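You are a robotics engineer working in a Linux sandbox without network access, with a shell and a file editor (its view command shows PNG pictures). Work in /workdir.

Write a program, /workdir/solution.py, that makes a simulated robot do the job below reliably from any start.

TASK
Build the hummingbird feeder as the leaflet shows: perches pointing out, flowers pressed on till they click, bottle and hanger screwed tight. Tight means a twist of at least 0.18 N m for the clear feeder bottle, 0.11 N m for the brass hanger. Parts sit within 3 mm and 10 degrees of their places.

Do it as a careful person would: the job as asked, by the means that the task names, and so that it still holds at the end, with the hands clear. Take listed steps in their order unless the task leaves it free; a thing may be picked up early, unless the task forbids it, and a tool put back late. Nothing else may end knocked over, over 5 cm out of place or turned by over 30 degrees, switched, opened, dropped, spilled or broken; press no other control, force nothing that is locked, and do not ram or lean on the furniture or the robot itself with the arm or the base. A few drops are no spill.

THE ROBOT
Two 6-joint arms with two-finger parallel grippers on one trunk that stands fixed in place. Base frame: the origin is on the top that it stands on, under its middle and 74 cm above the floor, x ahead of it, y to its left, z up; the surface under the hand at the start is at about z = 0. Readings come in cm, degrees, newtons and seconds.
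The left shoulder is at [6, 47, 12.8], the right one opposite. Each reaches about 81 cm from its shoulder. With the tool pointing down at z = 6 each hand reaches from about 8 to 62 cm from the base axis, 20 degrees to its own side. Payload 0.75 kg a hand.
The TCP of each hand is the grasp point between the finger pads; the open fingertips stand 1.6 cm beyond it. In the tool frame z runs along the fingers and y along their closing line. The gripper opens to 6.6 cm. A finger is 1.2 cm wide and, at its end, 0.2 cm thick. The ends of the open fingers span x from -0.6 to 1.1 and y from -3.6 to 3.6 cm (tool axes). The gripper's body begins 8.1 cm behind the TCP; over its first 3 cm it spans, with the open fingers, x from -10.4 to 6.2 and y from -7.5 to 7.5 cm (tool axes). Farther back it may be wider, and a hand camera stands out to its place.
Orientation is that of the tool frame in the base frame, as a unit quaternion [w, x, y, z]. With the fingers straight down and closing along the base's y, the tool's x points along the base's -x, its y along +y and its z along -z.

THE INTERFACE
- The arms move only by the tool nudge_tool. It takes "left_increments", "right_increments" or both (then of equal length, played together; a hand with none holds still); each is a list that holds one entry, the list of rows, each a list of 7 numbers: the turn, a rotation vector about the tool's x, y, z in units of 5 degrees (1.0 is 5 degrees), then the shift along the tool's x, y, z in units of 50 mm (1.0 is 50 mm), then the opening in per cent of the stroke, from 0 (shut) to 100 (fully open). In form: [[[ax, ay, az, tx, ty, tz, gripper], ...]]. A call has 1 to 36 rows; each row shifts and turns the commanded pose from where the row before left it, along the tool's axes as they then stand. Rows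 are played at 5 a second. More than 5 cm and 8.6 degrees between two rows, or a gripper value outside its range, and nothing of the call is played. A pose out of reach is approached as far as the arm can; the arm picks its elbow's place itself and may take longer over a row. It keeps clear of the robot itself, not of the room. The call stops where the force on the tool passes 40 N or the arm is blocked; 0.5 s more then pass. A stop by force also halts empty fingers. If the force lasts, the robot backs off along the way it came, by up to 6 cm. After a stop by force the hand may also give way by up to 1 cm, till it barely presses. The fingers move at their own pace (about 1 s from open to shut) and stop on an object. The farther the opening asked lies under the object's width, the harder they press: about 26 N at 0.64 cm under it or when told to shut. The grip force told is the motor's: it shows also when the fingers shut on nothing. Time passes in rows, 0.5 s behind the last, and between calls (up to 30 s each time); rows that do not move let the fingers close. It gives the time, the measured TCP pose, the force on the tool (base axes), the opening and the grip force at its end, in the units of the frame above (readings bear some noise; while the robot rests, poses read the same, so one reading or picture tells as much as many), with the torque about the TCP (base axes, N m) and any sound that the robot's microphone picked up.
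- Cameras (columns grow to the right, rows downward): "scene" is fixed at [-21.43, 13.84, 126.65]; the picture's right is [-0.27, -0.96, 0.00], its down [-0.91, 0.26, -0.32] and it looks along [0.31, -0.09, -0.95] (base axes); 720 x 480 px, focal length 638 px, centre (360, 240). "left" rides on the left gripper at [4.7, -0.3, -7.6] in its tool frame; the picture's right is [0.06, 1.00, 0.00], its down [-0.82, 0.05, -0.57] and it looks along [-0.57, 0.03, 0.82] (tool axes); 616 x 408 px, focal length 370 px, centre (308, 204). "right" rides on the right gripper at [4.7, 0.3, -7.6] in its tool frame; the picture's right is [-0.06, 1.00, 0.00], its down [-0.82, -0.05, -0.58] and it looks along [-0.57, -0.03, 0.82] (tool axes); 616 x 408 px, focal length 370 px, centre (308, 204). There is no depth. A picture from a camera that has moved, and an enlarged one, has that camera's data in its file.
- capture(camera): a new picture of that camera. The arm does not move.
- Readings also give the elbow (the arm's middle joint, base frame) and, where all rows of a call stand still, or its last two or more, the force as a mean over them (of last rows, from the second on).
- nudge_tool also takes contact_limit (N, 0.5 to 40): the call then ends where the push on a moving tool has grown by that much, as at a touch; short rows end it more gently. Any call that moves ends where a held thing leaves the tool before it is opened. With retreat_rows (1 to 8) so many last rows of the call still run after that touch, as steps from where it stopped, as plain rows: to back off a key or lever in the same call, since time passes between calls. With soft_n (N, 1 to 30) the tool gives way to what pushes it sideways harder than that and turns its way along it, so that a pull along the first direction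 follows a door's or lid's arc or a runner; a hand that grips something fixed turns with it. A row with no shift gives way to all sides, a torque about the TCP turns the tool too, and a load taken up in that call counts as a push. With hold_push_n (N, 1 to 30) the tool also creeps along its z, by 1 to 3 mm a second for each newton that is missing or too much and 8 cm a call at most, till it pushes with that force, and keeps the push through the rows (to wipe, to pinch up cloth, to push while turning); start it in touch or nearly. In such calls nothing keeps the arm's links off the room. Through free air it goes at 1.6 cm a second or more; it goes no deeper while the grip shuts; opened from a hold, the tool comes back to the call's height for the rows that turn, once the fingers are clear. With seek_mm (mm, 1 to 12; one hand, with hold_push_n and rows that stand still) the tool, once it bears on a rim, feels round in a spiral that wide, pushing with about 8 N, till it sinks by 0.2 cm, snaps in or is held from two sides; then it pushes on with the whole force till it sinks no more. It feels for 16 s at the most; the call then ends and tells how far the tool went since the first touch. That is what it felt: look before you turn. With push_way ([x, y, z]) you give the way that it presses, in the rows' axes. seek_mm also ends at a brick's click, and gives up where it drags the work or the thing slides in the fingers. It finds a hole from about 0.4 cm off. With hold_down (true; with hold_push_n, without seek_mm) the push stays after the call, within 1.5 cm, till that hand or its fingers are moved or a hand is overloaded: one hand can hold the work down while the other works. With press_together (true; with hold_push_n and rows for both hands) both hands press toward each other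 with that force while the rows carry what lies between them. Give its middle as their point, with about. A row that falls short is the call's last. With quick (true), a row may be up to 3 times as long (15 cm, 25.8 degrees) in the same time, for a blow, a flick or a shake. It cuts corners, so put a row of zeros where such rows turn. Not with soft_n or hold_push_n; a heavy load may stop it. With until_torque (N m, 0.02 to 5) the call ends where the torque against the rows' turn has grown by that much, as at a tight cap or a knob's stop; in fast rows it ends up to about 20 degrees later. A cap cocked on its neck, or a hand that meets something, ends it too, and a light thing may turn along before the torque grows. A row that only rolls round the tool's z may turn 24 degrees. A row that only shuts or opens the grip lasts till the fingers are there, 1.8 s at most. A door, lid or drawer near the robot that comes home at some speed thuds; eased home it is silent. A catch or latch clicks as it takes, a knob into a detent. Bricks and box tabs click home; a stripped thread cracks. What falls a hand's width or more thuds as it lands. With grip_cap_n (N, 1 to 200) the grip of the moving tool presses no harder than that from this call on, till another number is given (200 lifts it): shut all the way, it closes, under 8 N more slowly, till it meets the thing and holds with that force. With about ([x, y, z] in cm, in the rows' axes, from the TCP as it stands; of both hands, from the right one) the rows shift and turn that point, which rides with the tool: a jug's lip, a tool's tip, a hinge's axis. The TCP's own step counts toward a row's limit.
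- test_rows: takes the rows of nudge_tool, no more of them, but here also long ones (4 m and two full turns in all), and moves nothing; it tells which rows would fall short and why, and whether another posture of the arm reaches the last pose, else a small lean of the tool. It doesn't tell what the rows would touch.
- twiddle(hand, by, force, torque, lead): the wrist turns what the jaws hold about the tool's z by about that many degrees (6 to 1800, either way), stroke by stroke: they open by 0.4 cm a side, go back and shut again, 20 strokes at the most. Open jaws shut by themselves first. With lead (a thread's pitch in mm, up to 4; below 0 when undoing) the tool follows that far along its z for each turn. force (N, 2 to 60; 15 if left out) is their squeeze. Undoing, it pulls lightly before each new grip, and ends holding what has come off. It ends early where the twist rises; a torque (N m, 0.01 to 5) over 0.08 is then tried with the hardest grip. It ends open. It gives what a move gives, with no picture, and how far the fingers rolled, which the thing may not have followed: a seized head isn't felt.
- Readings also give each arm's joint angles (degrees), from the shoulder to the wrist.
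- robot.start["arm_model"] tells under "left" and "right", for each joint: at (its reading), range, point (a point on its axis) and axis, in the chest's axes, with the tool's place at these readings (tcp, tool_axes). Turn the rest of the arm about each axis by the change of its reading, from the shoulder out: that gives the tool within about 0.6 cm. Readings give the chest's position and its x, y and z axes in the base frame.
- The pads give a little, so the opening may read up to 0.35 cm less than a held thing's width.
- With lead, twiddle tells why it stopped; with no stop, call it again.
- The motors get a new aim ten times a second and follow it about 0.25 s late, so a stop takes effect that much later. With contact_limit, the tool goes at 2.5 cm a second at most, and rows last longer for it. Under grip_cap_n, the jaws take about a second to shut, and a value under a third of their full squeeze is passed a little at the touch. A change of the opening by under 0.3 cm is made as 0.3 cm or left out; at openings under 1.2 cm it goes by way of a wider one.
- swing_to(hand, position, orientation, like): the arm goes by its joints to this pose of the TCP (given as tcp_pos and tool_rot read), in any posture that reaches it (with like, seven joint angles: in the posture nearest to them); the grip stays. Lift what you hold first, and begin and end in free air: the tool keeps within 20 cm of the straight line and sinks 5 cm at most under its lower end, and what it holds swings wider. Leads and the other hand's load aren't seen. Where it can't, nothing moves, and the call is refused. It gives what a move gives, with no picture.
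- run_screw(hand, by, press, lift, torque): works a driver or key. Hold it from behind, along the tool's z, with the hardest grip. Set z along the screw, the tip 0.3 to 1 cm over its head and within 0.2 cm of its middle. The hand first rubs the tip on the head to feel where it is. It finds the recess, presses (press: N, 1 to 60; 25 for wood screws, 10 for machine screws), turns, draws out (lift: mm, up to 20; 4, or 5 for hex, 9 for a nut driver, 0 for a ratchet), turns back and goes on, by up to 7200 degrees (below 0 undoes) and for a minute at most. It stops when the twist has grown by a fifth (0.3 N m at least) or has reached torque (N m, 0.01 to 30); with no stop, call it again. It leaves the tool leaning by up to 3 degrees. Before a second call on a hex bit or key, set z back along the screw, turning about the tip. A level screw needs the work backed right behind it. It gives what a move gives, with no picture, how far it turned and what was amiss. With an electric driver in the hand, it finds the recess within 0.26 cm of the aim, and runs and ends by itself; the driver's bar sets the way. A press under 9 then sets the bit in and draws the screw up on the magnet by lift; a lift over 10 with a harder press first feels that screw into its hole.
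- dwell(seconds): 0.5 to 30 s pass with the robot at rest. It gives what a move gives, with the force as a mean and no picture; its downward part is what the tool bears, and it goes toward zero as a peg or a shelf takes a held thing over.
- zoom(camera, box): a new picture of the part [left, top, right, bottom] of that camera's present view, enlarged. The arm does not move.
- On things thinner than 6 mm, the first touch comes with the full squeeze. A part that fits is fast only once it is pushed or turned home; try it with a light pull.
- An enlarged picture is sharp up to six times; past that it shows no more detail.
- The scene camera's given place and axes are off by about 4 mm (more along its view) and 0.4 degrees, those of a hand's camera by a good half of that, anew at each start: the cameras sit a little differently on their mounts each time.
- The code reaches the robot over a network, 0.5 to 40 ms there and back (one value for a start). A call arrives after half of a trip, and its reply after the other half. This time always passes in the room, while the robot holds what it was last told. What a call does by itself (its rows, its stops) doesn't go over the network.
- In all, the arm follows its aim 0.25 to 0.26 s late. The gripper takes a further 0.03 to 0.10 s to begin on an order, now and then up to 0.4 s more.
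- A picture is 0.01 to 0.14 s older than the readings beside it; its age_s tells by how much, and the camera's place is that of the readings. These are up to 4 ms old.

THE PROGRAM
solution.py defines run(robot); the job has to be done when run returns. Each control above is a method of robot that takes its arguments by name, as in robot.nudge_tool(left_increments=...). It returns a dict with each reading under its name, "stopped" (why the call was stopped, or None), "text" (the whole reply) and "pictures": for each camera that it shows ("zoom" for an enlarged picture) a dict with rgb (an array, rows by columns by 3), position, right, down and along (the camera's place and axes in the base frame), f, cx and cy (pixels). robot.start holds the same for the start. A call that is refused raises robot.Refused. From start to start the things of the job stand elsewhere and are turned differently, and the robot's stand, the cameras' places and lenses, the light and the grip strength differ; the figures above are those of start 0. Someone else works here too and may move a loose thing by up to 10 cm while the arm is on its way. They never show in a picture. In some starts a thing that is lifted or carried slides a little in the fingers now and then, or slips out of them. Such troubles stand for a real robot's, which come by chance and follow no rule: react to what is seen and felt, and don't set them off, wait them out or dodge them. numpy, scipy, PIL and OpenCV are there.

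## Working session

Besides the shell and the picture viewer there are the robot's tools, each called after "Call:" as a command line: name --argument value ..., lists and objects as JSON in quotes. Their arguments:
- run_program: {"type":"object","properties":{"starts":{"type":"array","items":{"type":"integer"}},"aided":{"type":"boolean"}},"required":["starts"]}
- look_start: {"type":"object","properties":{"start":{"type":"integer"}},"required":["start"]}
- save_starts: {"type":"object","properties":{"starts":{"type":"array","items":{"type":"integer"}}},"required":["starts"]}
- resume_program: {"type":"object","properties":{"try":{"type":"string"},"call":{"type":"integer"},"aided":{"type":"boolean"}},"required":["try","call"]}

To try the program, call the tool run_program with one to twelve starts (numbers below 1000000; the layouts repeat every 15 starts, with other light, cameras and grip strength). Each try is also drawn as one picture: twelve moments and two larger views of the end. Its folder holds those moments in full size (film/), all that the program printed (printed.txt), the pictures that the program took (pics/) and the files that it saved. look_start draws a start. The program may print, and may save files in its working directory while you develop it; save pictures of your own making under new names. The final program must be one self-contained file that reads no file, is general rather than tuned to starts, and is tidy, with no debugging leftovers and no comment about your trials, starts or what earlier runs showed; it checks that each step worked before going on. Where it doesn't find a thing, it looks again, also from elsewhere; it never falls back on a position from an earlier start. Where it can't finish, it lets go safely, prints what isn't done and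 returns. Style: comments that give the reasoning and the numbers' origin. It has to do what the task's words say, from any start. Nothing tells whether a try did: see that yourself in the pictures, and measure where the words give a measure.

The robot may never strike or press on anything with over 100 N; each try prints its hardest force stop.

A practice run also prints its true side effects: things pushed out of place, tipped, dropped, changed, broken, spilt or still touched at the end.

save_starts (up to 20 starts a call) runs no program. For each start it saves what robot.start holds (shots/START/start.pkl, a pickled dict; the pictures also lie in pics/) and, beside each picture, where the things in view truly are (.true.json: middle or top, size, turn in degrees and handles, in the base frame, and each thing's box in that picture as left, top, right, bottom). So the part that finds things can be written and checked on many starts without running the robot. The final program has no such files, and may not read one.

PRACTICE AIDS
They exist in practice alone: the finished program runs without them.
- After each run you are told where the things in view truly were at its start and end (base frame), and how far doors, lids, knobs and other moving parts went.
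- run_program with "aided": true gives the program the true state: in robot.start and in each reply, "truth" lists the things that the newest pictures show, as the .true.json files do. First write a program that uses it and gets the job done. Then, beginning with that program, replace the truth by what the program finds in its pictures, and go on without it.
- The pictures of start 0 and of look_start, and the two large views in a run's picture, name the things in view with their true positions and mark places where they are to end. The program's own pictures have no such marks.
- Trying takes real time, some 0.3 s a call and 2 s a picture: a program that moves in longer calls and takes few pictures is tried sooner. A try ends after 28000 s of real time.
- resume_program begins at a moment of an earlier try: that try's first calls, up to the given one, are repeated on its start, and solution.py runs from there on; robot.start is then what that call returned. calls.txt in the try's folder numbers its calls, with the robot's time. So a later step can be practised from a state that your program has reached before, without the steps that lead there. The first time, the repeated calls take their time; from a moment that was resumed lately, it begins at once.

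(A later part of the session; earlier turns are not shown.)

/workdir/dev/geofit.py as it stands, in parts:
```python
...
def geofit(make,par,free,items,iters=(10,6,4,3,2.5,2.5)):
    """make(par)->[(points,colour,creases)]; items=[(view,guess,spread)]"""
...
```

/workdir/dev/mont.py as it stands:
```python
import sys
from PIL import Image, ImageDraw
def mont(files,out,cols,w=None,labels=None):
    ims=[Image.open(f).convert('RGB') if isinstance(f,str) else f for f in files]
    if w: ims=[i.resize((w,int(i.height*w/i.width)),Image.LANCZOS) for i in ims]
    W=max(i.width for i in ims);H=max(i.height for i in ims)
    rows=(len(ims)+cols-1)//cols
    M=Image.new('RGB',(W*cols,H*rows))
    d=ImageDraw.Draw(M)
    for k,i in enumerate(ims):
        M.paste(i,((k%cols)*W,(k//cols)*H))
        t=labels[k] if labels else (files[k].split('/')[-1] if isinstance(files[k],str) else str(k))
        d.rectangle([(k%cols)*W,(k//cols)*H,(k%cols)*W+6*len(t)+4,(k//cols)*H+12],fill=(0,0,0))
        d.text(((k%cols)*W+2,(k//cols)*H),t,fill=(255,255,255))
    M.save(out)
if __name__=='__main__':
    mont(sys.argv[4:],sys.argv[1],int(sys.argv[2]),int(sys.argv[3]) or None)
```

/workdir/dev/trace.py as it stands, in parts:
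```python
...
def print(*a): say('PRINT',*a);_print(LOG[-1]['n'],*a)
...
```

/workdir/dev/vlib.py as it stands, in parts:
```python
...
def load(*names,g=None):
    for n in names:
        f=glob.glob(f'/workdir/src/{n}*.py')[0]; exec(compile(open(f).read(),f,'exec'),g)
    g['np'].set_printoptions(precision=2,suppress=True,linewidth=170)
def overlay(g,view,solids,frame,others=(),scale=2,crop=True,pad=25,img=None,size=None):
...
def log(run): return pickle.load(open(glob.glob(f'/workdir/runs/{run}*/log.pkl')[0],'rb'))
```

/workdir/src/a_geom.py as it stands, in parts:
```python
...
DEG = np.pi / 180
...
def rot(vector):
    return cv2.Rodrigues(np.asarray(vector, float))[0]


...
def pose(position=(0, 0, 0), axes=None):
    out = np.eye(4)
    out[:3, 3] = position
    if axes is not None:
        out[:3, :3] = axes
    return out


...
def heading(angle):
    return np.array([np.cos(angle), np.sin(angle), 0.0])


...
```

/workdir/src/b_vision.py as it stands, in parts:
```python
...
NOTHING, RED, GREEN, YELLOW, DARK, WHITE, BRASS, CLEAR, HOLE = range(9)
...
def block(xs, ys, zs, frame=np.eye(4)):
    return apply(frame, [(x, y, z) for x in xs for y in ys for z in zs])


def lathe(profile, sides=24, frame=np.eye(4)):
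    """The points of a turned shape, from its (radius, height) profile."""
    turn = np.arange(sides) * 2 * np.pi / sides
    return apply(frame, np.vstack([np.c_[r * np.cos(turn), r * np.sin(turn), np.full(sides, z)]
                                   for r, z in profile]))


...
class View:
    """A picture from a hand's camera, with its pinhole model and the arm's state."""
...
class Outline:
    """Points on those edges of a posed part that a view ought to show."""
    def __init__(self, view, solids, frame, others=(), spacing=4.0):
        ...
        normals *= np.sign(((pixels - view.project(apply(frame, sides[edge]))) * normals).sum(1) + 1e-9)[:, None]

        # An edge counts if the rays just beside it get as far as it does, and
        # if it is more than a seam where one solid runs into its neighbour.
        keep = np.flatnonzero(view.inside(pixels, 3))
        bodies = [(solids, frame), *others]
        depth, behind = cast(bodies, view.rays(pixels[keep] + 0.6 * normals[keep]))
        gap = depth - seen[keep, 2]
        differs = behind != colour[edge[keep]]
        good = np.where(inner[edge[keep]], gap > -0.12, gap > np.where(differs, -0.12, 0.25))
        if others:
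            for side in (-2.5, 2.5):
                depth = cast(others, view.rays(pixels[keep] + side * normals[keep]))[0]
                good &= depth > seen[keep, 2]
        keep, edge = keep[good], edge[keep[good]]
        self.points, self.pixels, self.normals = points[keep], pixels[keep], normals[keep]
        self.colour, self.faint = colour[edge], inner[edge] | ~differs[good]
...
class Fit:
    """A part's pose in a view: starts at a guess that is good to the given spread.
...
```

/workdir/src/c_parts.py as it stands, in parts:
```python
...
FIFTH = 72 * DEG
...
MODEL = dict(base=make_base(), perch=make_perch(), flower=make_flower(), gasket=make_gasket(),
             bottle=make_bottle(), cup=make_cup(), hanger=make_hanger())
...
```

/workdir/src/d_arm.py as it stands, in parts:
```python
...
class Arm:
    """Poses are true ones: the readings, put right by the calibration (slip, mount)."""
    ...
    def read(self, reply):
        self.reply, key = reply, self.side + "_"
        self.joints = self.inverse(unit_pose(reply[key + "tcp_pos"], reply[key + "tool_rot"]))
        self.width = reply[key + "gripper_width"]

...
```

Call:
run_program --starts '[0]' --aided true

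```text
start 0: the program ran to its end; ended at 568 s after 362 calls; force stops 0; side effects: none; picture: runs/020_start0/film.png
truly, at the start (base frame, cm): feeder base middle [17.6, 4.3, 2.0], turned -81.0 degrees; green perch middle [18.2, 21.4, 0.8], turned -127.0 degrees; green perch middle [20.5, 30.3, 0.8], turned -82.0 degrees; green perch middle [19.7, 37.2, 0.8], turned -117.0 degrees; green perch middle [25.6, 22.0, 0.8], turned -97.0 degrees; green perch middle [27.3, 30.9, 0.8], turned -88.0 degrees; black gasket middle [4.1, -14.1, 2.0], turned -96.0 degrees; red ant guard cup middle [17.8, -24.1, 1.0], turned -79.0 degrees; yellow flower middle [4.1, 16.2, 0.8], turned -125.0 degrees; yellow flower middle [10.9, 30.8, 0.8], turned -80.0 degrees; yellow flower middle [-2.5, 32.1, 0.8], turned -96.0 degrees; yellow flower middle [3.9, 21.7, 0.8], turned -123.0 degrees; yellow flower middle [1.5, 27.5, 0.8], turned -105.0 degrees; clear feeder bottle middle [19.0, -15.3, 7.1], turned -120.0 degrees; brass hanger middle [5.0, -30.2, 2.1], turned -73.0 degrees; leaflet middle [43.6, 15.5, 13.3], turned -85.0 degrees
truly, at the end (base frame, cm): feeder base middle [17.7, -1.0, 2.0], turned -81.0 degrees; green perch middle [9.6, -2.2, 1.6], turned -171.0 degrees; green perch middle [24.4, 5.1, 1.6], turned 45.0 degrees; green perch middle [25.9, -4.9, 1.6], turned -27.0 degrees; green perch middle [14.3, 6.8, 1.6], turned 117.0 degrees; green perch middle [16.7, -9.5, 1.6], turned -99.0 degrees; black gasket middle [7.3, -23.9, 3.0], turned -99.0 degrees; red ant guard cup middle [17.8, -24.1, 1.0], turned -79.0 degrees; yellow flower middle [17.4, -5.4, 3.0], turned 136.0 degrees; yellow flower middle [16.1, 3.2, 3.0], turned 135.0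 degrees; yellow flower middle [13.6, -1.6, 3.0], turned -153.0 degrees; yellow flower middle [22.3, -3.0, 3.0], turned -10.0 degrees; yellow flower middle [21.5, 2.3, 3.0], turned 61.0 degrees; clear feeder bottle middle [19.0, -15.3, 7.1], turned -120.0 degrees; brass hanger middle [5.0, -30.2, 2.1], turned -73.0 degrees; gasket rest middle [4.1, -14.1, 0.9], turned -96.0 degrees
346 the fingers missed the gasket
353 the fingers missed the gasket
362 the gasket is not seen in the fingers
eption, another exception occurred:

Traceback (most recent call last):
  File "solution.py", line 1506, in run
    try: _run(Spy(robot))
         ~~~~^^^^^^^^^^^^
  File "solution.py", line 1441, in run
    Builder(robot).build()
    ~~~~~~~~~~~~~~~~~~~~^^
  File "solution.py", line 1436, in build
    self.recover()
    ~~~~~~~~~~~~^^
  File "solution.py", line 1480, in g
    out=f(self,*a,**k)
  File "solution.py", line 1416, in recover
    raise Trouble("holding")
<run_path>.Trouble: holding
```

```bash
cd /workdir; wc runs/020*/trace.txt; grep -v "      fit base" runs/020*/trace.txt | head -90 | cut -c1-190
```

```text
  528  5278 28501 runs/020_start0/trace.txt
28 calib [0.9 1.5 0.8 0.9 0.7 0.6] [18.15  4.13] [array([ 1.5,  0.1, -0.2, -0.8, -2.1, -0.4]), array([ 1.6, -0.2,  0.1, -1.5,  1.9,  2.1])]
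28    find perch (26.1 23.0 q0.93) (19.4 22.2 q0.92) (20.8 31.4 q0.88) (20.9 38.2 q0.88) (27.8 31.9 q0.87)
28    find flower (4.3 16.2 q0.78) (11.3 30.8 q0.74) (4.1 21.7 q0.74) (-2.1 32.2 q0.70) (1.8 27.6 q0.64)
28    find gasket (3.8 -14.2 q0.96)
28    find bottle (18.7 -15.4 q0.95)
28    find cup (17.4 -24.4 q0.99)
28    find hanger (4.3 -30.1 q0.86)
29    travel left p[18.9  2.4 12.1] e[ 1.4  0.  -1.3] F[-4.3 11.6 -2.7] w6.60 yaw 55
31    travel left p[20.8  5.7 11.9] e[ 2.8  0.1 -1. ] F[  6.6 -12.4   0.2] w6.60 yaw -8
33    travel left p[17.5  7.3 12. ] e[-0.1 -0.2  0.3] F[  4.  -11.    0.2] w6.60 yaw -74
35    travel left p[15.6  3.9 12.1] e[-0.1  0.4  0.5] F[-0.5 11.4 -2.3] w6.60 yaw -141
37    travel left p[18.3  2.  12.1] e[-1.1  0.3 -0.2] F[-1.7 12.8 -3.4] w6.60 yaw -204
39    travel left p[30.  47.  29.9] e[-0.4 -0.4 -0.8] F[-6.1 -0.5 -6.4] w6.60 yaw 0
40    travel right p[15.9  3.7 11.8] e[-0.  -0.7 -4.1] F[ -2.3 -12.8  -2.7] w6.60 yaw -54
42    travel right p[17.5  0.8 11.6] e[-1.7 -1.7 -3.2] F[ 3.3 15.2 -0.3] w6.60 yaw 77
44    travel right p[19.8  3.5 12.4] e[1.3 1.4 1.8] F[-0.7 -4.8  0.5] w6.60 yaw 207
45 calib [1.  1.8 1.4 2.1 1.2 1.5 2.3 1.6 1.4 1.  1.6 2.5 1.4 2. ] [18.22  4.2 ] [array([ 1. ,  0. , -0.1, -0.5, -2.1, -0.8]), array([ 1.5,  0. ,  0.2, -1.4,  1.7,  1.9])]
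45    find perch (19.4 22.3 q0.98) (26.2 23.0 q0.94) (20.9 31.4 q0.92) (20.9 38.3 q0.88) (27.8 32.0 q0.86)
45    find flower (11.3 30.9 q0.81) (4.2 21.8 q0.78) (4.4 16.2 q0.76) (-1.9 32.2 q0.70) (2.0 27.6 q0.66)
45    find gasket (3.8 -14.2 q0.90)
45    find bottle (18.7 -15.4 q0.95)
45    find cup (17.4 -24.2 q0.98)
45    find hanger (4.3 -30.2 q0.87)
45 ADD perch cpu 28
45  TAKE perch left [20.86 31.41] pitch 10
46    travel right p[ 29.8 -47.   30.2] e[-2.2 -0.2  1.6] F[-4.3 -0.1 -6.3] w6.60 yaw -0
47    travel left p[21.1 30.9  7.3] e[ 1.7 -0.2  0.5] F[ 0.3 -1.5  3.6] w3.60 yaw -83
48       fit perch q0.79 [-0.6  0.4 -0.1  0.   0.   0.2]
50     approach x1 p[21.  31.   2.3] e[-0.   0.2  0.4] F[ 0.9 -0.5  4.5] w3.60
51     grip 0 w 1.49 26.0
53       fit perch q0.64 [-0.1 -0.1  0.2  0.2 -0.5 -0.4]
53       fit perch q0.64 [-0.3 -0.1  0.6  0.3 -0.2 -0.4]
53      load vs taken [-0.1 -0.1  0.2  0.2 -0.5 -0.4]
54    travel left p[23.7  9.5  6.8] e[-1.3 -1.  -1.3] F[-6.3  8.3 -0.7] w1.49 yaw 44
55       fit perch q0.65 [ 0.1  0.1  0.   0.  -0.1 -0.6]
55       fit perch q0.66 [ 0.   0.1  0.2  0.1 -0.1 -0.6]
55      load vs taken [ 0.1  0.1  0.   0.  -0.1 -0.6]
55      miss 0.13
58     approach x3 p[23.8  9.6  4.9] e[ 0.1 -0.1  0.2] F[ 0.4 -0.2  4. ] w1.49
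59       fit perch q0.67 [ 0.1  0.1  0.  -0.1 -0.2 -0.8]
59       fit perch q0.70 [ 0.1  0.1  0.1 -0.2 -0.2 -0.8]
59      load vs taken [ 0.1  0.1  0.  -0.1 -0.2 -0.8]
59      miss 0.03
60     lean 0 p[23.7  9.5  3.9] e[-0.7 -0.4 -0. ] F[ 0.1 -1.7  3.8] w1.49
61     lean 4 p[23.8  9.5  3.1] e[-0.2 -1.   0.5] F[ 1.92 -3.44 10.88] w1.49
63     grip 3.6 w 3.6 0.1
65       fit perch q0.61 [-0.4 -1.6 -2.5  0.1  0.4 -0.4]
65 ADD perch cpu 30
65  TAKE perch left [26.17 23.02] pitch 10
66    travel left p[26.2 22.5  7.4] e[ 0.6 -0.2  1.2] F[ 5.9 -9.1 -2. ] w3.60 yaw -98
67       fit perch q0.89 [-0.7  0.1  0.3  0.  -0.   0.3]
69     approach x1 p[26.1 22.6  2.3] e[-0.2  0.3  0.2] F[ 0.4 -0.7  3.2] w3.60
70     grip 0 w 1.49 25.9
72       fit perch q0.70 [ 0.1 -0.2  0.2  0.2 -0.3 -0.2]
72       fit perch q0.73 [-0.  -0.2  0.6  0.4 -0.1 -0.1]
72      load vs taken [ 0.1 -0.2  0.2  0.2 -0.3 -0.2]
73    travel left p[14.9 11.3  6.9] e[ 1.1  1.6 -0.5] F[-1.6  7.7  0.3] w1.49 yaw -244
74       fit perch q0.44 [ 0.4  0.2  0.  -0.3  0.3 -0.5]
74       fit perch q0.49 [ 3.9 -0.1 -3.4  0.   4.7 -0.3]
74      load vs taken [ 0.4  0.2  0.  -0.3  0.3 -0.5]
74      miss 0.25
77     approach x3 p[14.9 11.1  4.8] e[ 0.1 -0.3 -0.6] F[ 1.1 -1.8  3.7] w1.49
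78       fit perch q0.49 [ 0.3  0.2  0.1 -0.3 -0.  -0.7]
78       fit perch q0.46 [  6.2  -0.1 -12.5   0.   -8.6  -0.3]
78      load vs taken [ 0.3  0.2  0.1 -0.3 -0.  -0.7]
78      miss 0.03
79     lean 0 p[14.8 11.1  3.9] e[-0.4 -0.  -0.2] F[ 0.7 -1.8  3.8] w1.49
80     lean 4 p[14.8 11.1  3.1] e[-0.7  0.2  0.4] F[-0.94  0.46 11.05] w1.49
82     grip 3.6 w 3.6 0.0
84       fit perch q0.78 [ 1.1  0.5 -2.5  0.1  1.  -0.1]
84 ADD perch cpu 31
84  TAKE perch left [19.4  22.33] pitch -10
85    travel left p[19.3 22.2  7.6] e[ 0.  -0.3  2.2] F[ 4.9 -7.7 -1.4] w3.60 yaw -128
86       fit perch q0.90 [-0.8  0.4  0.3 -0.  -0.  -0. ]
88     approach x1 p[19.5 22.3  2.4] e[ 0.5  0.6 -0.1] F[ 0.8 -1.9  4.6] w3.60
89     grip 0 w 1.49 26.1
91       fit perch q0.81 [ 0.5  0.1  0.  -0.1 -0.1  0.1]
91       fit perch q0.82 [ 0.7  0.1 -0.1 -0.2 -0.2 -0.1]
91      load vs taken [ 0.5  0.1  0.  -0.1 -0.1  0.1]
92    travel left p[10.6  3.2  6.6] e[-2.7  0.9 -3.1] F[-1.9 10.6 -0.9] w1.49 yaw -172
93       fit perch q0.71 [ 0.6  0.   0.  -0.1 -0.1  0.4]
93       fit perch q0.71 [ 0.7  0.  -0.1 -0.1 -0.1  0.4]
93      load vs taken [ 0.6  0.   0.  -0.1 -0.1  0.4]
93      miss 0.28
96     approach x3 p[10.8  3.1  4.8] e[-0.5  0.2  0.1] F[ 0.3 -1.1  4.8] w1.49
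97       fit perch q0.68 [ 0.6  0.1  0.  -0.1 -0.2  0.3]
97       fit perch q0.75 [ 0.7  0.1 -0.1 -0.  -0.3  0.2]
97      load vs taken [ 0.6  0.1  0.  -0.1 -0.2  0.3]
97      miss 0.06
98     lean 0 p[10.8  3.   4.3] e[-0.9 -1.3  4.4] F[-1.2  4.9 10.6] w1.49
```

```bash
cd /workdir; cat > dev/tr.sh <<'E'
#!/bin/sh
# dev/tr.sh RUN FROM TO : trace lines of calls FROM..TO
awk -v a=$2 -v b=$3 '($1+0>=a && $1+0<=b)' /workdir/runs/$1*/trace.txt | sed 's/  */ /g; s/\[ /[/g' | cut -c1-${4:-170}
E
chmod +x dev/tr.sh; dev/tr.sh 020 98 400 | grep -E "ADD|TAKE|lean|miss|!!|SHIFT|PRINT|grip 0" | head -100; dev/tr.sh 020 338 400 | head -50
```

```text
98 lean 0 p[10.8 3. 4.3] e[-0.9 -1.3 4.4] F[-1.2 4.9 10.6] w1.49
101 miss 0.04
106 miss 0.11
111 miss 0.07
112 lean 0 p[10.7 3.1 3.8] e[-0.7 1. -0.1] F[1.3 -2. 4.1] w1.49
113 lean 4 p[10.8 3.1 3. ] e[-0.6 0.7 0.7] F[1.08 -3.93 12.81] w1.49
117 ADD perch cpu 32
117 TAKE perch left [20.92 38.26] pitch -10
122 grip 0 w 1.49 25.7
126 miss 0.32
130 miss 0.06
131 lean 0 p[24.5 0.7 3.7] e[-1.3 -0.1 -1.1] F[0.9 -3.5 4.4] w1.49
132 lean 4 p[24.5 0.6 3. ] e[-1.2 -1.1 0.6] F[1.5 -3.93 11.5 ] w1.49
136 ADD perch cpu 33
136 TAKE perch left [27.82 31.97] pitch -10
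141 grip 0 w 1.49 26.2
145 miss 0.35
150 miss 0.22
155 miss 0.11
160 miss 0.03
161 lean 0 p[16.7 -3.1 3.9] e[-0.5 -0.1 -0.1] F[-0.2 -2.9 4.3] w1.49
162 lean 4 p[16.7 -3.1 3.1] e[-0.7 0. 0.3] F[1.01 -1.84 9.67] w1.49
166 ADD flower cpu 34
166 TAKE flower left [1.96 27.62] pitch 10
171 grip 0 w 2.42 26.1
175 miss 0.77
180 miss 0.05
181 lean 0 p[21.9 7.8 5.3] e[0.3 -2.4 6.7] F[2.3 -1.6 16. ] w2.45
184 miss 0.13
186 miss 0.08
191 miss 0.02
192 lean 0 p[21.8 8. 4.5] e[-0.6 0. -0.3] F[1.5 -1.5 3.6] w2.45
193 lean 4 p[21.8 8. 4.2] e[-0.3 -0.5 1.9] F[1.2 -2.03 11.46] w2.45
194 !! None heard: snap
194 lean 10 p[21.8 8. 4.1] e[-0.4 -0.2 1.1] F[0.2 -1.53 14.14] w2.45
198 ADD flower cpu 38
198 TAKE flower left [11.3 30.89] pitch 10
203 grip 0 w 2.42 26.2
207 miss 0.30
210 miss 0.03
211 lean 0 p[16. 8.3 5. ] e[0.9 -1.6 3.2] F[0.5 -2.6 10.4] w2.42
214 miss 0.16
217 miss 0.04
218 lean 0 p[15.9 8.4 4.6] e[0.2 -0.6 -0.1] F[1. -0.7 4.4] w2.42
219 lean 4 p[15.9 8.3 4.3] e[0.2 -1.1 1.5] F[-0.08 2.46 9.4 ] w2.42
220 lean 10 p[15.9 8.3 4.3] e[0.2 -1. 1.3] F[0.56 -0.16 11.93] w2.42
221 !! None heard: snap
221 lean 15 p[15.9 8.3 4.2] e[0.3 -0.8 0.4] F[0.72 0.98 15.76] w2.42
225 ADD flower cpu 40
225 TAKE flower left [-1.94 32.21] pitch 0
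230 grip 0 w 2.42 26.0
234 miss 0.60
239 miss 0.12
244 miss 0.08
245 lean 0 p[13.3 3.2 5.1] e[-1. -0.8 4.2] F[-0.1 -3.1 15.1] w2.42
248 miss 0.10
251 miss 0.09
255 miss 0.09
260 miss 0.07
261 lean 0 p[13.3 3.1 5.1] e[-0.8 -0.6 3.8] F[0.6 1. 11.8] w2.42
264 miss 0.22
269 miss 0.07
270 lean 0 p[13.3 3.1 4.8] e[-0.5 -0.2 0.9] F[0.4 -1.4 3.5] w2.42
271 lean 4 p[13.3 3.1 4.4] e[-0.5 -0.5 1.2] F[0.51 -1.07 10.01] w2.42
272 lean 10 p[13.3 3.1 4.4] e[-0.5 -0.5 1.1] F[1. -2.61 14.28] w2.42
273 !! None heard: snap
273 lean 15 p[13.4 3.1 4.3] e[-0.1 -0.1 0.3] F[1.47 -4.06 17.56] w2.42
277 ADD flower cpu 44
277 TAKE flower left [4.2 21.85] pitch 10
282 grip 0 w 2.42 25.8
286 miss 0.27
288 miss 0.06
289 lean 0 p[22.5 1.7 4.8] e[-0.5 -0.3 0.9] F[-0.1 -1.2 3.5] w2.42
290 lean 4 p[22.5 1.6 4.3] e[-0.4 -0.9 1.1] F[-1. 2.84 9.48] w2.42
291 lean 10 p[22.5 1.6 4.3] e[-0.4 -0.9 1.1] F[-1.52 2.72 13.29] w2.42
292 !! None heard: snap
292 lean 15 p[22.5 1.7 4.2] e[-0.3 -0.4 0.2] F[-2.49 3.69 16.21] w2.42
296 ADD flower cpu 45
296 TAKE flower left [4.39 16.21] pitch 10
301 grip 0 w 2.45 26.3
305 miss 0.31
307 miss 0.06
308 lean 0 p[16.9 -0.7 4.7] e[-1.1 0.6 -0.9] F[0.2 -0.6 2.5] w2.45
309 lean 4 p[17. -0.9 4.4] e[-0.7 -0.8 1.2] F[0.28 1.58 10.39] w2.45
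310 lean 10 p[17. -0.9 4.4] e[-0.6 -0.8 1.1] F[1. -1.45 15.4 ] w2.45
311 !! None heard: snap
311 lean 15 p[17. -0.8 4.3] e[-0.6 -0.5 -0. ] F[2.21 -3.28 18.75] w2.45
315 SHIFT BASE [-45.03 21.74 0. 0. 0. 0. ] [18.07 -1.09]
321 grip 0 w 2.11 26.4
327 ADD gasket cpu 49
327 SHIFT gasket
327 TAKE gasket right [3.8 -14.19] pitch 0
338 lean 2 p[8.4 -23.9 2.5] e[-0.1 0.5 0.5] F[0.25 1.31 4.11] w3.35
341 ADD gasket cpu 50
341 SHIFT gasket
341 TAKE gasket right [7.98 -23.95] pitch 0
346 PRINT the fingers missed the gasket
348 ADD gasket cpu 50
348 SHIFT gasket
348 TAKE gasket right [7.5 -23.9] pitch 0
338 lean 2 p[8.4 -23.9 2.5] e[-0.1 0.5 0.5] F[0.25 1.31 4.11] w3.35
340 grip 5.4 w 5.36 0.1
341 ADD gasket cpu 50
341 SHIFT gasket
341 TAKE gasket right [7.98 -23.95] pitch 0
342 travel right p[8. -23.7 6.5] e[-0.2 -0.3 -0.9] F[0. 1.8 5. ] w5.36 yaw 90
343 fit gasket q0.89 [-4.8 0.5 0.4 0. 0. -0. ]
345 approach x1 p[7.5 -23.5 1.6] e[-0.1 0.6 0.1] F[-0.3 1. 5. ] w5.36
346 grip 3.4 w 4.65 1.7
346 PRINT the fingers missed the gasket
346 RECOVER
347 grip 6.6 w 6.48 0.1
348 ADD gasket cpu 50
348 SHIFT gasket
348 TAKE gasket right [7.5 -23.9] pitch 0
349 travel right p[7.4 -23.6 6.7] e[-0.9 -0. 1. ] F[1. 1. -6.6] w5.39 yaw 90
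350 fit gasket q0.91 [-0.1 0.2 0.1 0. 0. -0. ]
352 approach x1 p[7.5 -23.6 1.6] e[0.4 0. -0.3] F[-0.2 -0.1 8.3] w5.39
353 grip 3.4 w 3.84 3.3
353 PRINT the fingers missed the gasket
353 RECOVER
354 grip 6.6 w 6.51 0.2
355 ADD gasket cpu 51
355 SHIFT gasket
355 TAKE gasket right [7.49 -23.88] pitch 0
356 travel right p[7.5 -23.6 6.6] e[-0.3 -0.6 -0.5] F[-0.6 0.6 -6.7] w5.39 yaw 90
357 fit gasket q0.89 [-4.8 0.1 0.2 0. 0. -0. ]
359 approach x1 p[7.1 -23.6 1.7] e[0.6 0. 0.8] F[-0.5 0.5 5.3] w5.39
360 grip 3.4 w 3.32 1.2
362 fit gasket q0.29 [0.9 -0.3 -0.2 0.1 -0. 0. ]
362 fit gasket q0.36 [0.1 0.2 -2. -0.1 4.6 0. ]
362 PRINT the gasket is not seen in the fingers
362 RECOVER
362 Traceback (most recent call last):
362 END cpu 52
```

```bash
cd /workdir; cat > dev/fits.py <<'E'
# fits.py RUN cols call... : overlay of logged fits (call numbers); suffix r = raw picture
from vlib import *
import types
load('a','b','c','d','e','f','g','h','i',g=globals())
def views(run):
    L=log(run);rob=types.SimpleNamespace(start=L[0]['r']);arms={s:Arm(rob,s) for s in('left','right')}
    def get(n):
        e=L[n];A=arms[e['kw']['camera']];A.__dict__.update(e['state']);p=dict(e['r']['pictures'][A.side]);p['rgb']=cv2.imdecode(p['rgb'],1)
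        return View(p,A),e
    return L,get
if __name__=='__main__':
    L,get=views(sys.argv[1]);ims=[];lab=[]
    for a in sys.argv[3:]:
        v,e=get(int(a.rstrip('r')));im=Image.fromarray(np.clip(v.rgb,0,255).astype(np.uint8));last={}
        for f in e.get('fits',[]): last.setdefault(f[0],f)
        for n,f,o,g,sp,q in last.values() if a[-1]!='r' else (): im=overlay(globals(),v,MODEL[n],f,[v.fingers]+[(MODEL[k],p) for k,p in o],scale=1,crop=False,img=im)
        ims.append(im);lab.append(a+' '+' '.join('%s %.2f'%(f[0],f[5]) for f in last.values()))
    mont(ims,'/workdir/dev/m1.png',int(sys.argv[2]),min(616,1260//int(sys.argv[2])),labels=lab)
E
cd dev; python fits.py 020 3 78 180 210 260 330 362; cd ..; dev/tr.sh 020 327 337
```

```text
327 fit base q0.93 [-0.1 -0. 0.7 -0. -0.1 -0.8]
327 ADD gasket cpu 49
327 SHIFT gasket
327 TAKE gasket right [3.8 -14.19] pitch 0
328 travel left p[30.5 46.9 30.2] e[4.6 -0.7 1.9] F[-6. 0.4 -7.2] w4.00 yaw 0
329 travel right p[4.1 -14.2 8.1] e[-0.2 0.3 -2.8] F[0.5 -7.5 0. ] w5.39 yaw -1
330 fit gasket q0.96 [0.9 2.1 0.1 0. 0. -0. ]
332 approach x1 p[4.2 -13.9 3.4] e[0.5 1.1 0.2] F[-0.4 1.8 5. ] w5.39
333 grip 3.4 w 3.35 1.3
335 fit gasket q0.24 [0.4 0. -0.2 0. 0.7 -0. ]
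335 fit gasket q0.75 [5.2 -0.3 -10.2 0.2 -9.4 -0. ]
335 load vs taken [0. 0. 0. 0. 0. 0.]
336 travel right p[8.5 -24. 5.5] e[0.8 -0.7 0.4] F[-0.2 1.7 4.4] w3.35 yaw 0
```

View /workdir/dev/m1.png

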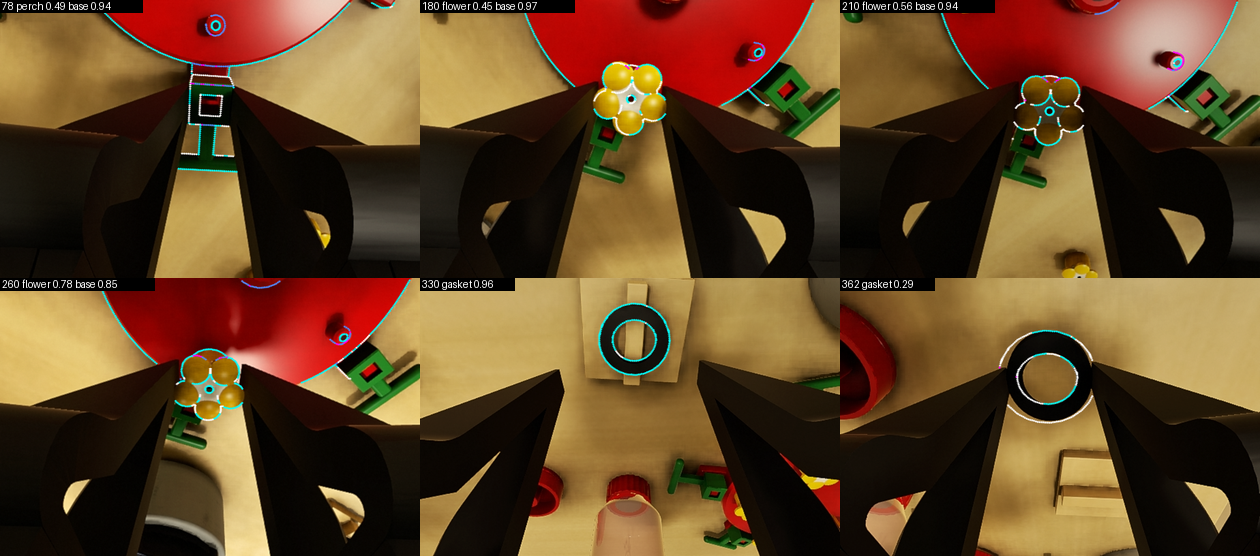

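```bash
cd /workdir/dev; cat > zoomfit.py <<'E'
from fits import *
L,get=views(sys.argv[1]);ims=[];lab=[];kind=sys.argv[2]
for a in sys.argv[3:]:
    v,e=get(int(a));n,f,o,g,sp,q=[f for f in e['fits'] if f[0]==kind][0]
    ims.append(overlay(globals(),v,MODEL[n],f,[v.fingers]+[(MODEL[k],p) for k,p in o],pad=14,size=(315,315)));lab.append('%s %.2f'%(a,q))
mont(ims,'/workdir/dev/m1.png',4,None,labels=lab)
E
python zoomfit.py 020 flower 168 173 180 191 210 244 260 307; cd ..; dev/tr.sh 020 166 192 | grep -v "lean"
```

```text
166 fit perch q0.61 [0.5 -0.9 -2.7 0.1 1. 0.2]
166 fit base q0.91 [0.4 0.2 -0.1 -0. -0. -0.1]
166 ADD flower cpu 34
166 TAKE flower left [1.96 27.62] pitch 10
167 travel left p[2.1 27. 7.5] e[2.8 -1. 3.7] F[-1. -7.5 -1.6] w4.40 yaw -102
168 fit flower q0.75 [-1.1 -0.2 0.1 0. -0. -2. ]
170 approach x1 p[1.8 27.2 2. ] e[0. -0.5 -1.4] F[0.8 -1.6 4.8] w4.40
171 grip 0 w 2.42 26.1
173 fit flower q0.56 [1. 0.2 0. -0.1 0.2 -0.6]
173 fit flower q0.60 [1.4 0.2 -0.4 -0.1 -0.9 -0.7]
173 load vs taken [1. 0.2 0. -0.1 0.2 -0.6]
174 travel left p[21.2 7.5 7.5] e[-4.5 -1.6 -2.1] F[-4.5 8.1 -0.5] w2.45 yaw 62
175 fit flower q0.47 [-2.5 0.2 -0. -0.1 -1. 0.2]
175 fit flower q0.56 [-1.7 0. 0.7 0. -5.6 -0.9]
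175 load vs taken [-2.5 0.2 -0. -0.1 -1. 0.2]
175 fit base q0.87 [0.2 -0.2 0.4 -0.1 -0. 0.3]
175 miss 0.77
179 approach x4 p[21.8 8. 5.7] e[-0.6 -0.3 1. ] F[0.8 -1.1 4.4] w2.45
180 fit flower q0.45 [-2.5 0.2 -0. -0.1 -1. 0.2]
180 fit flower q0.56 [-1.3 0. 0.7 0. -6.9 -1. ]
180 load vs taken [-2.5 0.2 -0. -0.1 -1. 0.2]
180 fit base q0.97 [0.4 -0.3 -0. 0. -0. 0.5]
180 miss 0.05
184 fit flower q0.45 [-2.5 0.2 -0. -0.1 -1. 0.2]
184 fit flower q0.58 [-1.2 0. 0.6 0. -7.3 -1. ]
184 load vs taken [0. 0. 0. 0. 0. 0.]
184 fit base q0.91 [-1.9 0.7 -0.2 0. -0. -0.2]
184 miss 0.13
185 approach x1 p[21.9 8. 5.4] e[0.3 0.4 0.8] F[1.3 -1.9 3.7] w2.45
186 fit flower q0.53 [0. -0. -0. 0. -0.1 -0.6]
186 fit flower q0.55 [0.1 -0. 0.2 0.1 -0.8 -0.7]
186 load vs taken [0. -0. -0. 0. -0.1 -0.6]
186 fit base q0.87 [-0.3 -0.1 -0.2 0. 0. 0.3]
186 miss 0.08
190 approach x4 p[21.8 8. 5.4] e[-0.3 0.1 0.4] F[1.5 -1.8 3.8] w2.45
191 fit flower q0.55 [0. -0. -0. 0. -0.1 -0.6]
191 fit flower q0.58 [0.1 -0. 0.2 0.1 -0.5 -0.7]
191 load vs taken [0. -0. -0. 0. -0.1 -0.6]
191 fit base q0.90 [0.2 0.2 0.1 0. -0. -0.1]
191 miss 0.02
```

View /workdir/dev/m1.png

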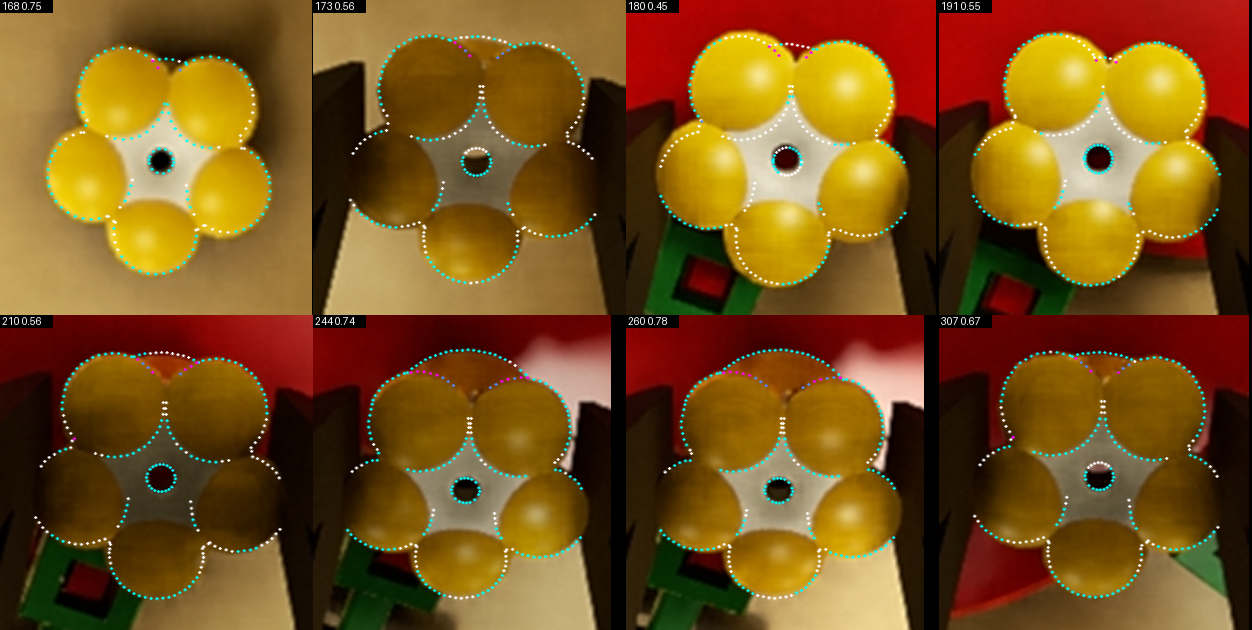

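```bash
cd /workdir/dev; cat geofit.py; cat g4.py
```

```text
from vlib import *
load('a','b',g=globals())
def geofit(make,par,free,items,iters=(10,6,4,3,2.5,2.5)):
    """make(par)->[(points,colour,creases)]; items=[(view,guess,spread)]"""
    par=dict(par);frames=[it[1] for it in items]
    for reach in iters:
        raw=make(par);solids=[Solid(*r) for r in raw]
        n=len(free);N=n+6*len(items);H=np.zeros((N,N));b=np.zeros(N);H[:n,:n]+=np.eye(n)/.1**2
        dpts=[]
        for k in free:
            p2=dict(par);p2[k]+=1e-3;dpts.append([(np.array(r2[0])-np.array(r[0]))/1e-3 for r2,r in zip(make(p2),raw)])
        for i,(v,g,sp) in enumerate(items):
            f=Fit(v,solids,g,sp,reaches=(reach*2,reach*1.4,reach) if reach<10 else (30,22,16,12,10),start=frames[i]);frames[i]=f.frame
            o=Outline(v,solids,f.frame);sh,su=o.match(v,reach);J=o.jacobian(v,f.frame)
            G=np.array([[ (d[s][a]*(1-t)+d[s][c]*t)@J[m,:3] for d in dpts] for m,((s,a,c),t) in enumerate(zip(o.source,o.part))])
            w=o.weight*su/(1+(sh/(.5*reach))**2)**2/1.5**2
            A=np.zeros((len(sh),N));A[:,:n]=G;A[:,n+6*i:n+6*i+6]=J
            H+=A.T@(w[:,None]*A);b+=A.T@(w*sh)
            P=np.diag(1/np.array(sp)**2);sl=slice(n+6*i,n+6*i+6);H[sl,sl]+=P;b[sl]-=P@offset(g,f.frame)
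            if reach==iters[-1]: print('%.2f'%f.quality,end=' ')
        x=np.linalg.solve(H,b)
        for k,d in zip(free,x): par[k]+=d
        frames=[f@step(x[n+6*i:n+6*i+6]) for i,f in enumerate(frames)]
    sd=np.sqrt(np.diag(np.linalg.inv(H)))
    print();print({k:'%.3f(%.3f)'%(par[k],s) for k,s in zip(free,sd)})
    return par,frames,[Solid(*r) for r in make(par)]
def scene_items(name,runs=('005_start3','005_start8','005_start11','005_start13'),dx=0,z=0):
    out=[]
    for r in runs:
        for e in log(r):
            if e.get('tag')==name:
                v=View(e['pic']);t=e['thing'];W=upright(*t['centre'][:2],z,t['yaw']*DEG)@pose((dx,0,0))
                out.append((v,inv(v.told)@W,[.5,.5,.4,.4*DEG,.4*DEG,2*DEG]))
    return out
def coarse(items,colour,make,par):
    # shift the guess so that the silhouettes overlap
    out=[]
    for v,g,sp in items:
        m=np.zeros(v.rgb.shape[:2],np.float32)
        for r in make(par):
            cv2.fillConvexPoly(m,cv2.convexHull(v.project(apply(g,r[0])).astype(np.int32)),1)
        L=likeness(v.rgb,colour).astype(np.float32)-.3
        R=100;Lp=cv2.copyMakeBorder(L,R,R,R,R,cv2.BORDER_CONSTANT,value=0)
        c=cv2.matchTemplate(Lp,m,cv2.TM_CCORR);y,x=np.unravel_index(c.argmax(),c.shape)
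        g=g.copy();g[:2,3]+=np.array([x-R,y-R])*g[2,3]/v.f
        out.append((v,g,sp))
    return out
def hand_items(run,tag,W,sp=[1,1,1,4*DEG,4*DEG,4*DEG],sel=None):
    es=[e for e in log(run) if e.get('tag')==tag]
    if sel is not None: es=[es[i] for i in sel]
    return [(v,inv(v.told)@W,sp) for v in (View(e['pic']) for e in es)]
from geofit import *
import os
def quatR(q): return Rotation.from_quat([q[1],q[2],q[3],q[0]]).as_matrix()
items=[];W=[]
for i in range(36):
    if not os.path.exists(f'../shots/{i}/start.pkl') or i%15==8: continue
    s=pickle.load(open(f'../shots/{i}/start.pkl','rb'))
    for side in ('left','right'):
        v=View(s['pictures'][side]);m=s['arm_model'][side];H=pose(np.array(m['tcp'])+s['chest position'],Rotation.from_matrix(np.array(m['tool_axes']).T).as_matrix())
        X=inv(H)@v.told
        if i<2: print(side,X[:3,3].round(3),X[:3,:3].round(4).T.tolist(),s[side+'_gripper_width'])
        items.append((v,inv(X),[.23,.23,.23,.3*DEG,.3*DEG,.3*DEG]))
def make(p,w=6.6):
    return [(np.array([(x,s*(w/2+y),z) for xs,ys,z in (((p['x0'],p['x1']),(p['y0'],p['y1']),1.6),((p['x2'],p['x3']),(p['y2'],p['y3']),-2.4)) for x in xs for y in ys]),DARK,False) for s in (-1,1)]
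par=dict(x0=-.35,x1=.85,y0=0,y1=.2,x2=-1.8,x3=2.1,y2=.1,y3=1.7)
par,fr,S=geofit(make,par,['x0','x1','y1','x2','x3','y2','y3'],items,(10,6,4,3,2.5,2.5))
d=np.array([offset(it[1],f) for it,f in zip(items,fr)]);print(d.mean(0),d.std(0),d[0::2].mean(0),d[1::2].mean(0))
ims=[overlay(globals(),items[i][0],S,fr[i],scale=1,crop=False) for i in (0,1)]
for e in [e for e in log('003') if 'pic' in e][2:4]:
    v=View(e['pic']);ims.append(overlay(globals(),v,[Solid(*r) for r in make(par,e['w'])],fr[0],scale=1,crop=False))
mont(ims,'m2.png',2)
```

```bash
cd /workdir; python - <<'E'
p='/workdir/src/b_vision.py';s=open(p).read()
s=s.replace("differs = behind != colour[edge[keep]]","differs = (behind != colour[edge[keep]]) & (behind != WHITE)")
open(p,'w').write(s)
p='/workdir/dev/geofit.py';s=open(p).read()
s=s[:s.index('def scene_items')].replace("from vlib import *\nload('a','b',g=globals())","from fits import *")
s=s.replace("f=Fit(v,solids,g,sp,reaches","f=Fit(v,solids,g,sp,[v.fingers],reaches").replace("o=Outline(v,solids,f.frame)","o=Outline(v,solids,f.frame,[v.fingers])")
open(p,'w').write(s)
E
cd dev; cat > g7.py <<'E'
from geofit import *
L,get=views('020');items=[]
for e in L:
    F=[f for f in e.get('fits',[]) if f[0]=='flower']
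    if F and e['n'] not in range(174,192):
        v,_=get(e['n']);items.append((v,F[0][1],[.1,.1,.04,.5*DEG,1*DEG,3*DEG]))
print(len(items))
def make(p):
    petal=[(p['a']*np.cos(t),p['z']+p['c']*np.sin(t)) for t in (-1,-.6,-.25,.1,.4,.75,1.15)]
    return [(lathe([(p['R'],p['z0']),(p['R'],1.35)]),YELLOW,False),(lathe([(.75,1.35),(.75,p['zh']-.001)]),WHITE,False,False),(lathe([(p['h'],p['zh']),(p['h'],p['zh']+.01)],12),HOLE,False),
      *((lathe(petal,16,pose(p['r']*heading(k*FIFTH))),YELLOW,False) for k in range(5))]
par=dict(a=.52,z=1.45,c=.15,R=.96,z0=0,zh=1.52,h=.148,r=.866)
par,fr,S=geofit(make,par,['a','z','c','R','z0','zh','h','r'],items[::1],(5,3,2.5,2.5))
mont([overlay(globals(),items[i][0],S,fr[i],[items[i][0].fingers],pad=14,size=(315,315)) for i in (0,1,2,5,9,12,20,24)],'m1.png',4)
E
python g7.py
```

```text
32
0.93 0.84 0.94 0.96 0.78 0.85 0.71 0.77 0.72 0.96 0.92 0.89 0.85 0.94 0.88 0.88 0.95 0.91 0.94 0.93 0.90 0.92 0.83 0.81 0.89 0.89 0.94 0.81 0.80 0.83 0.88 0.97 0.93 0.82 0.93 0.96 0.77 0.85 0.71 0.78 0.74 0.96 0.92 0.89 0.86 0.95 0.88 0.87 0.96 0.92 0.94 0.92 0.91 0.92 0.83 0.80 0.89 0.89 0.95 0.80 0.80 0.81 0.87 0.97 
{'a': '0.570(0.003)', 'z': '1.492(0.033)', 'c': '0.190(0.045)', 'R': '0.979(0.011)', 'z0': '0.131(0.052)', 'zh': '1.520(0.100)', 'h': '0.148(0.100)', 'r': '0.807(0.005)'}
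```

View /workdir/dev/m1.png

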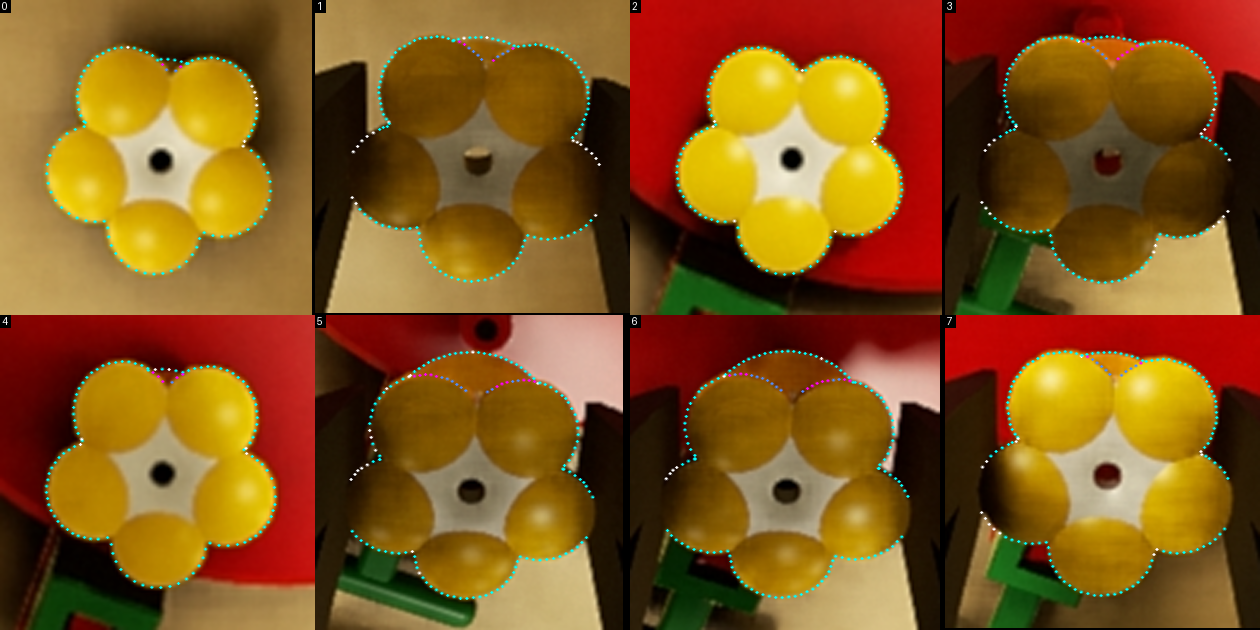

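```bash
cd /workdir; python - <<'E'
p='/workdir/src/b_vision.py';s=open(p).read()
s=s.replace("differs = (behind != colour[edge[keep]]) & (behind != WHITE)","differs = np.where(behind == WHITE, YELLOW, behind) != colour[edge[keep]]  # a flower's heart is flush")
open(p,'w').write(s)
E
cd dev; sed -i "s/^par=dict.*/par=dict(a=.57,z=1.45,c=.17,R=.96,z0=0,zh=1.52,h=.148,r=.81)/; s/\['a','z','c','R','z0','zh','h','r'\]/['a','z','c','R','zh','h','r']/; s/^mont.*//" g7.py; python g7.py | tail -1
cat > g8.py <<'E'
from geofit import *
L,get=views('020');items=[]
for e in L:
    F=[f for f in e.get('fits',[]) if f[0]=='perch']
    if F:
        v,_=get(e['n']);items.append((v,F[0][1],[.1,.1,.04,.5*DEG,1*DEG,3*DEG]))
print(len(items))
def make(p):
    bar=[(p['r']*np.cos(a),end*(p['L']+p['r']*np.sin(a))) for end in(-1,1) for a in(0,.5,1,1.4)]
    w,h=p['w'],p['h']
    return [(block((-w,w),(-w,w),(0,p['top']-.01)),GREEN,True),(block((-h,h),(-h,h),(p['top']-.01,p['top'])),HOLE,False),(block((w,p['X']),(-p['s'],p['s']),(p['s0'],p['s1'])),GREEN,False),
      (lathe(bar,12,pose((p['X'],0,p['Z']),rot((np.pi/2,0,0)))),GREEN,False)]
par=dict(w=.77,h=.39,top=1.6,s=.32,s0=.07,s1=.55,X=3.14,Z=.36,r=.355,L=1.8)
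par,fr,S=geofit(make,par,list(par),items,(5,3,2.5,2.5))
def br(v): v.rgb=255*(np.clip(v.rgb,0,255)/255)**.55;return v
mont([overlay(globals(),items[i][0],S,fr[i],[items[i][0].fingers],pad=14,size=(315,315)) for i in (0,1,2,4,5,7,9,13)],'m1.png',4)
E
python g8.py | tail -2
```

```text
{'a': '0.573(0.003)', 'z': '1.467(0.027)', 'c': '0.261(0.022)', 'R': '0.945(0.011)', 'zh': '1.528(0.028)', 'h': '0.143(0.003)', 'r': '0.806(0.004)'}
0.86 0.69 0.71 0.72 0.73 0.93 0.72 0.44 0.49 0.84 0.95 0.89 0.81 0.75 0.78 0.74 0.74 0.79 0.95 0.85 0.82 0.78 0.74 0.92 0.84 0.76 0.64 0.64 0.66 0.63 0.87 0.70 0.70 0.77 0.72 0.94 0.72 0.45 0.48 0.84 0.95 0.86 0.81 0.77 0.79 0.73 0.71 0.79 0.95 0.86 0.79 0.82 0.73 0.92 0.84 0.74 0.66 0.64 0.64 0.61 
{'w': '0.788(0.002)', 'h': '0.392(0.002)', 'top': '1.547(0.009)', 's': '0.339(0.004)', 's0': '0.080(0.100)', 's1': '0.519(0.089)', 'X': '3.100(0.023)', 'Z': '0.419(0.030)', 'r': '0.356(0.002)', 'L': '1.748(0.010)'}
```

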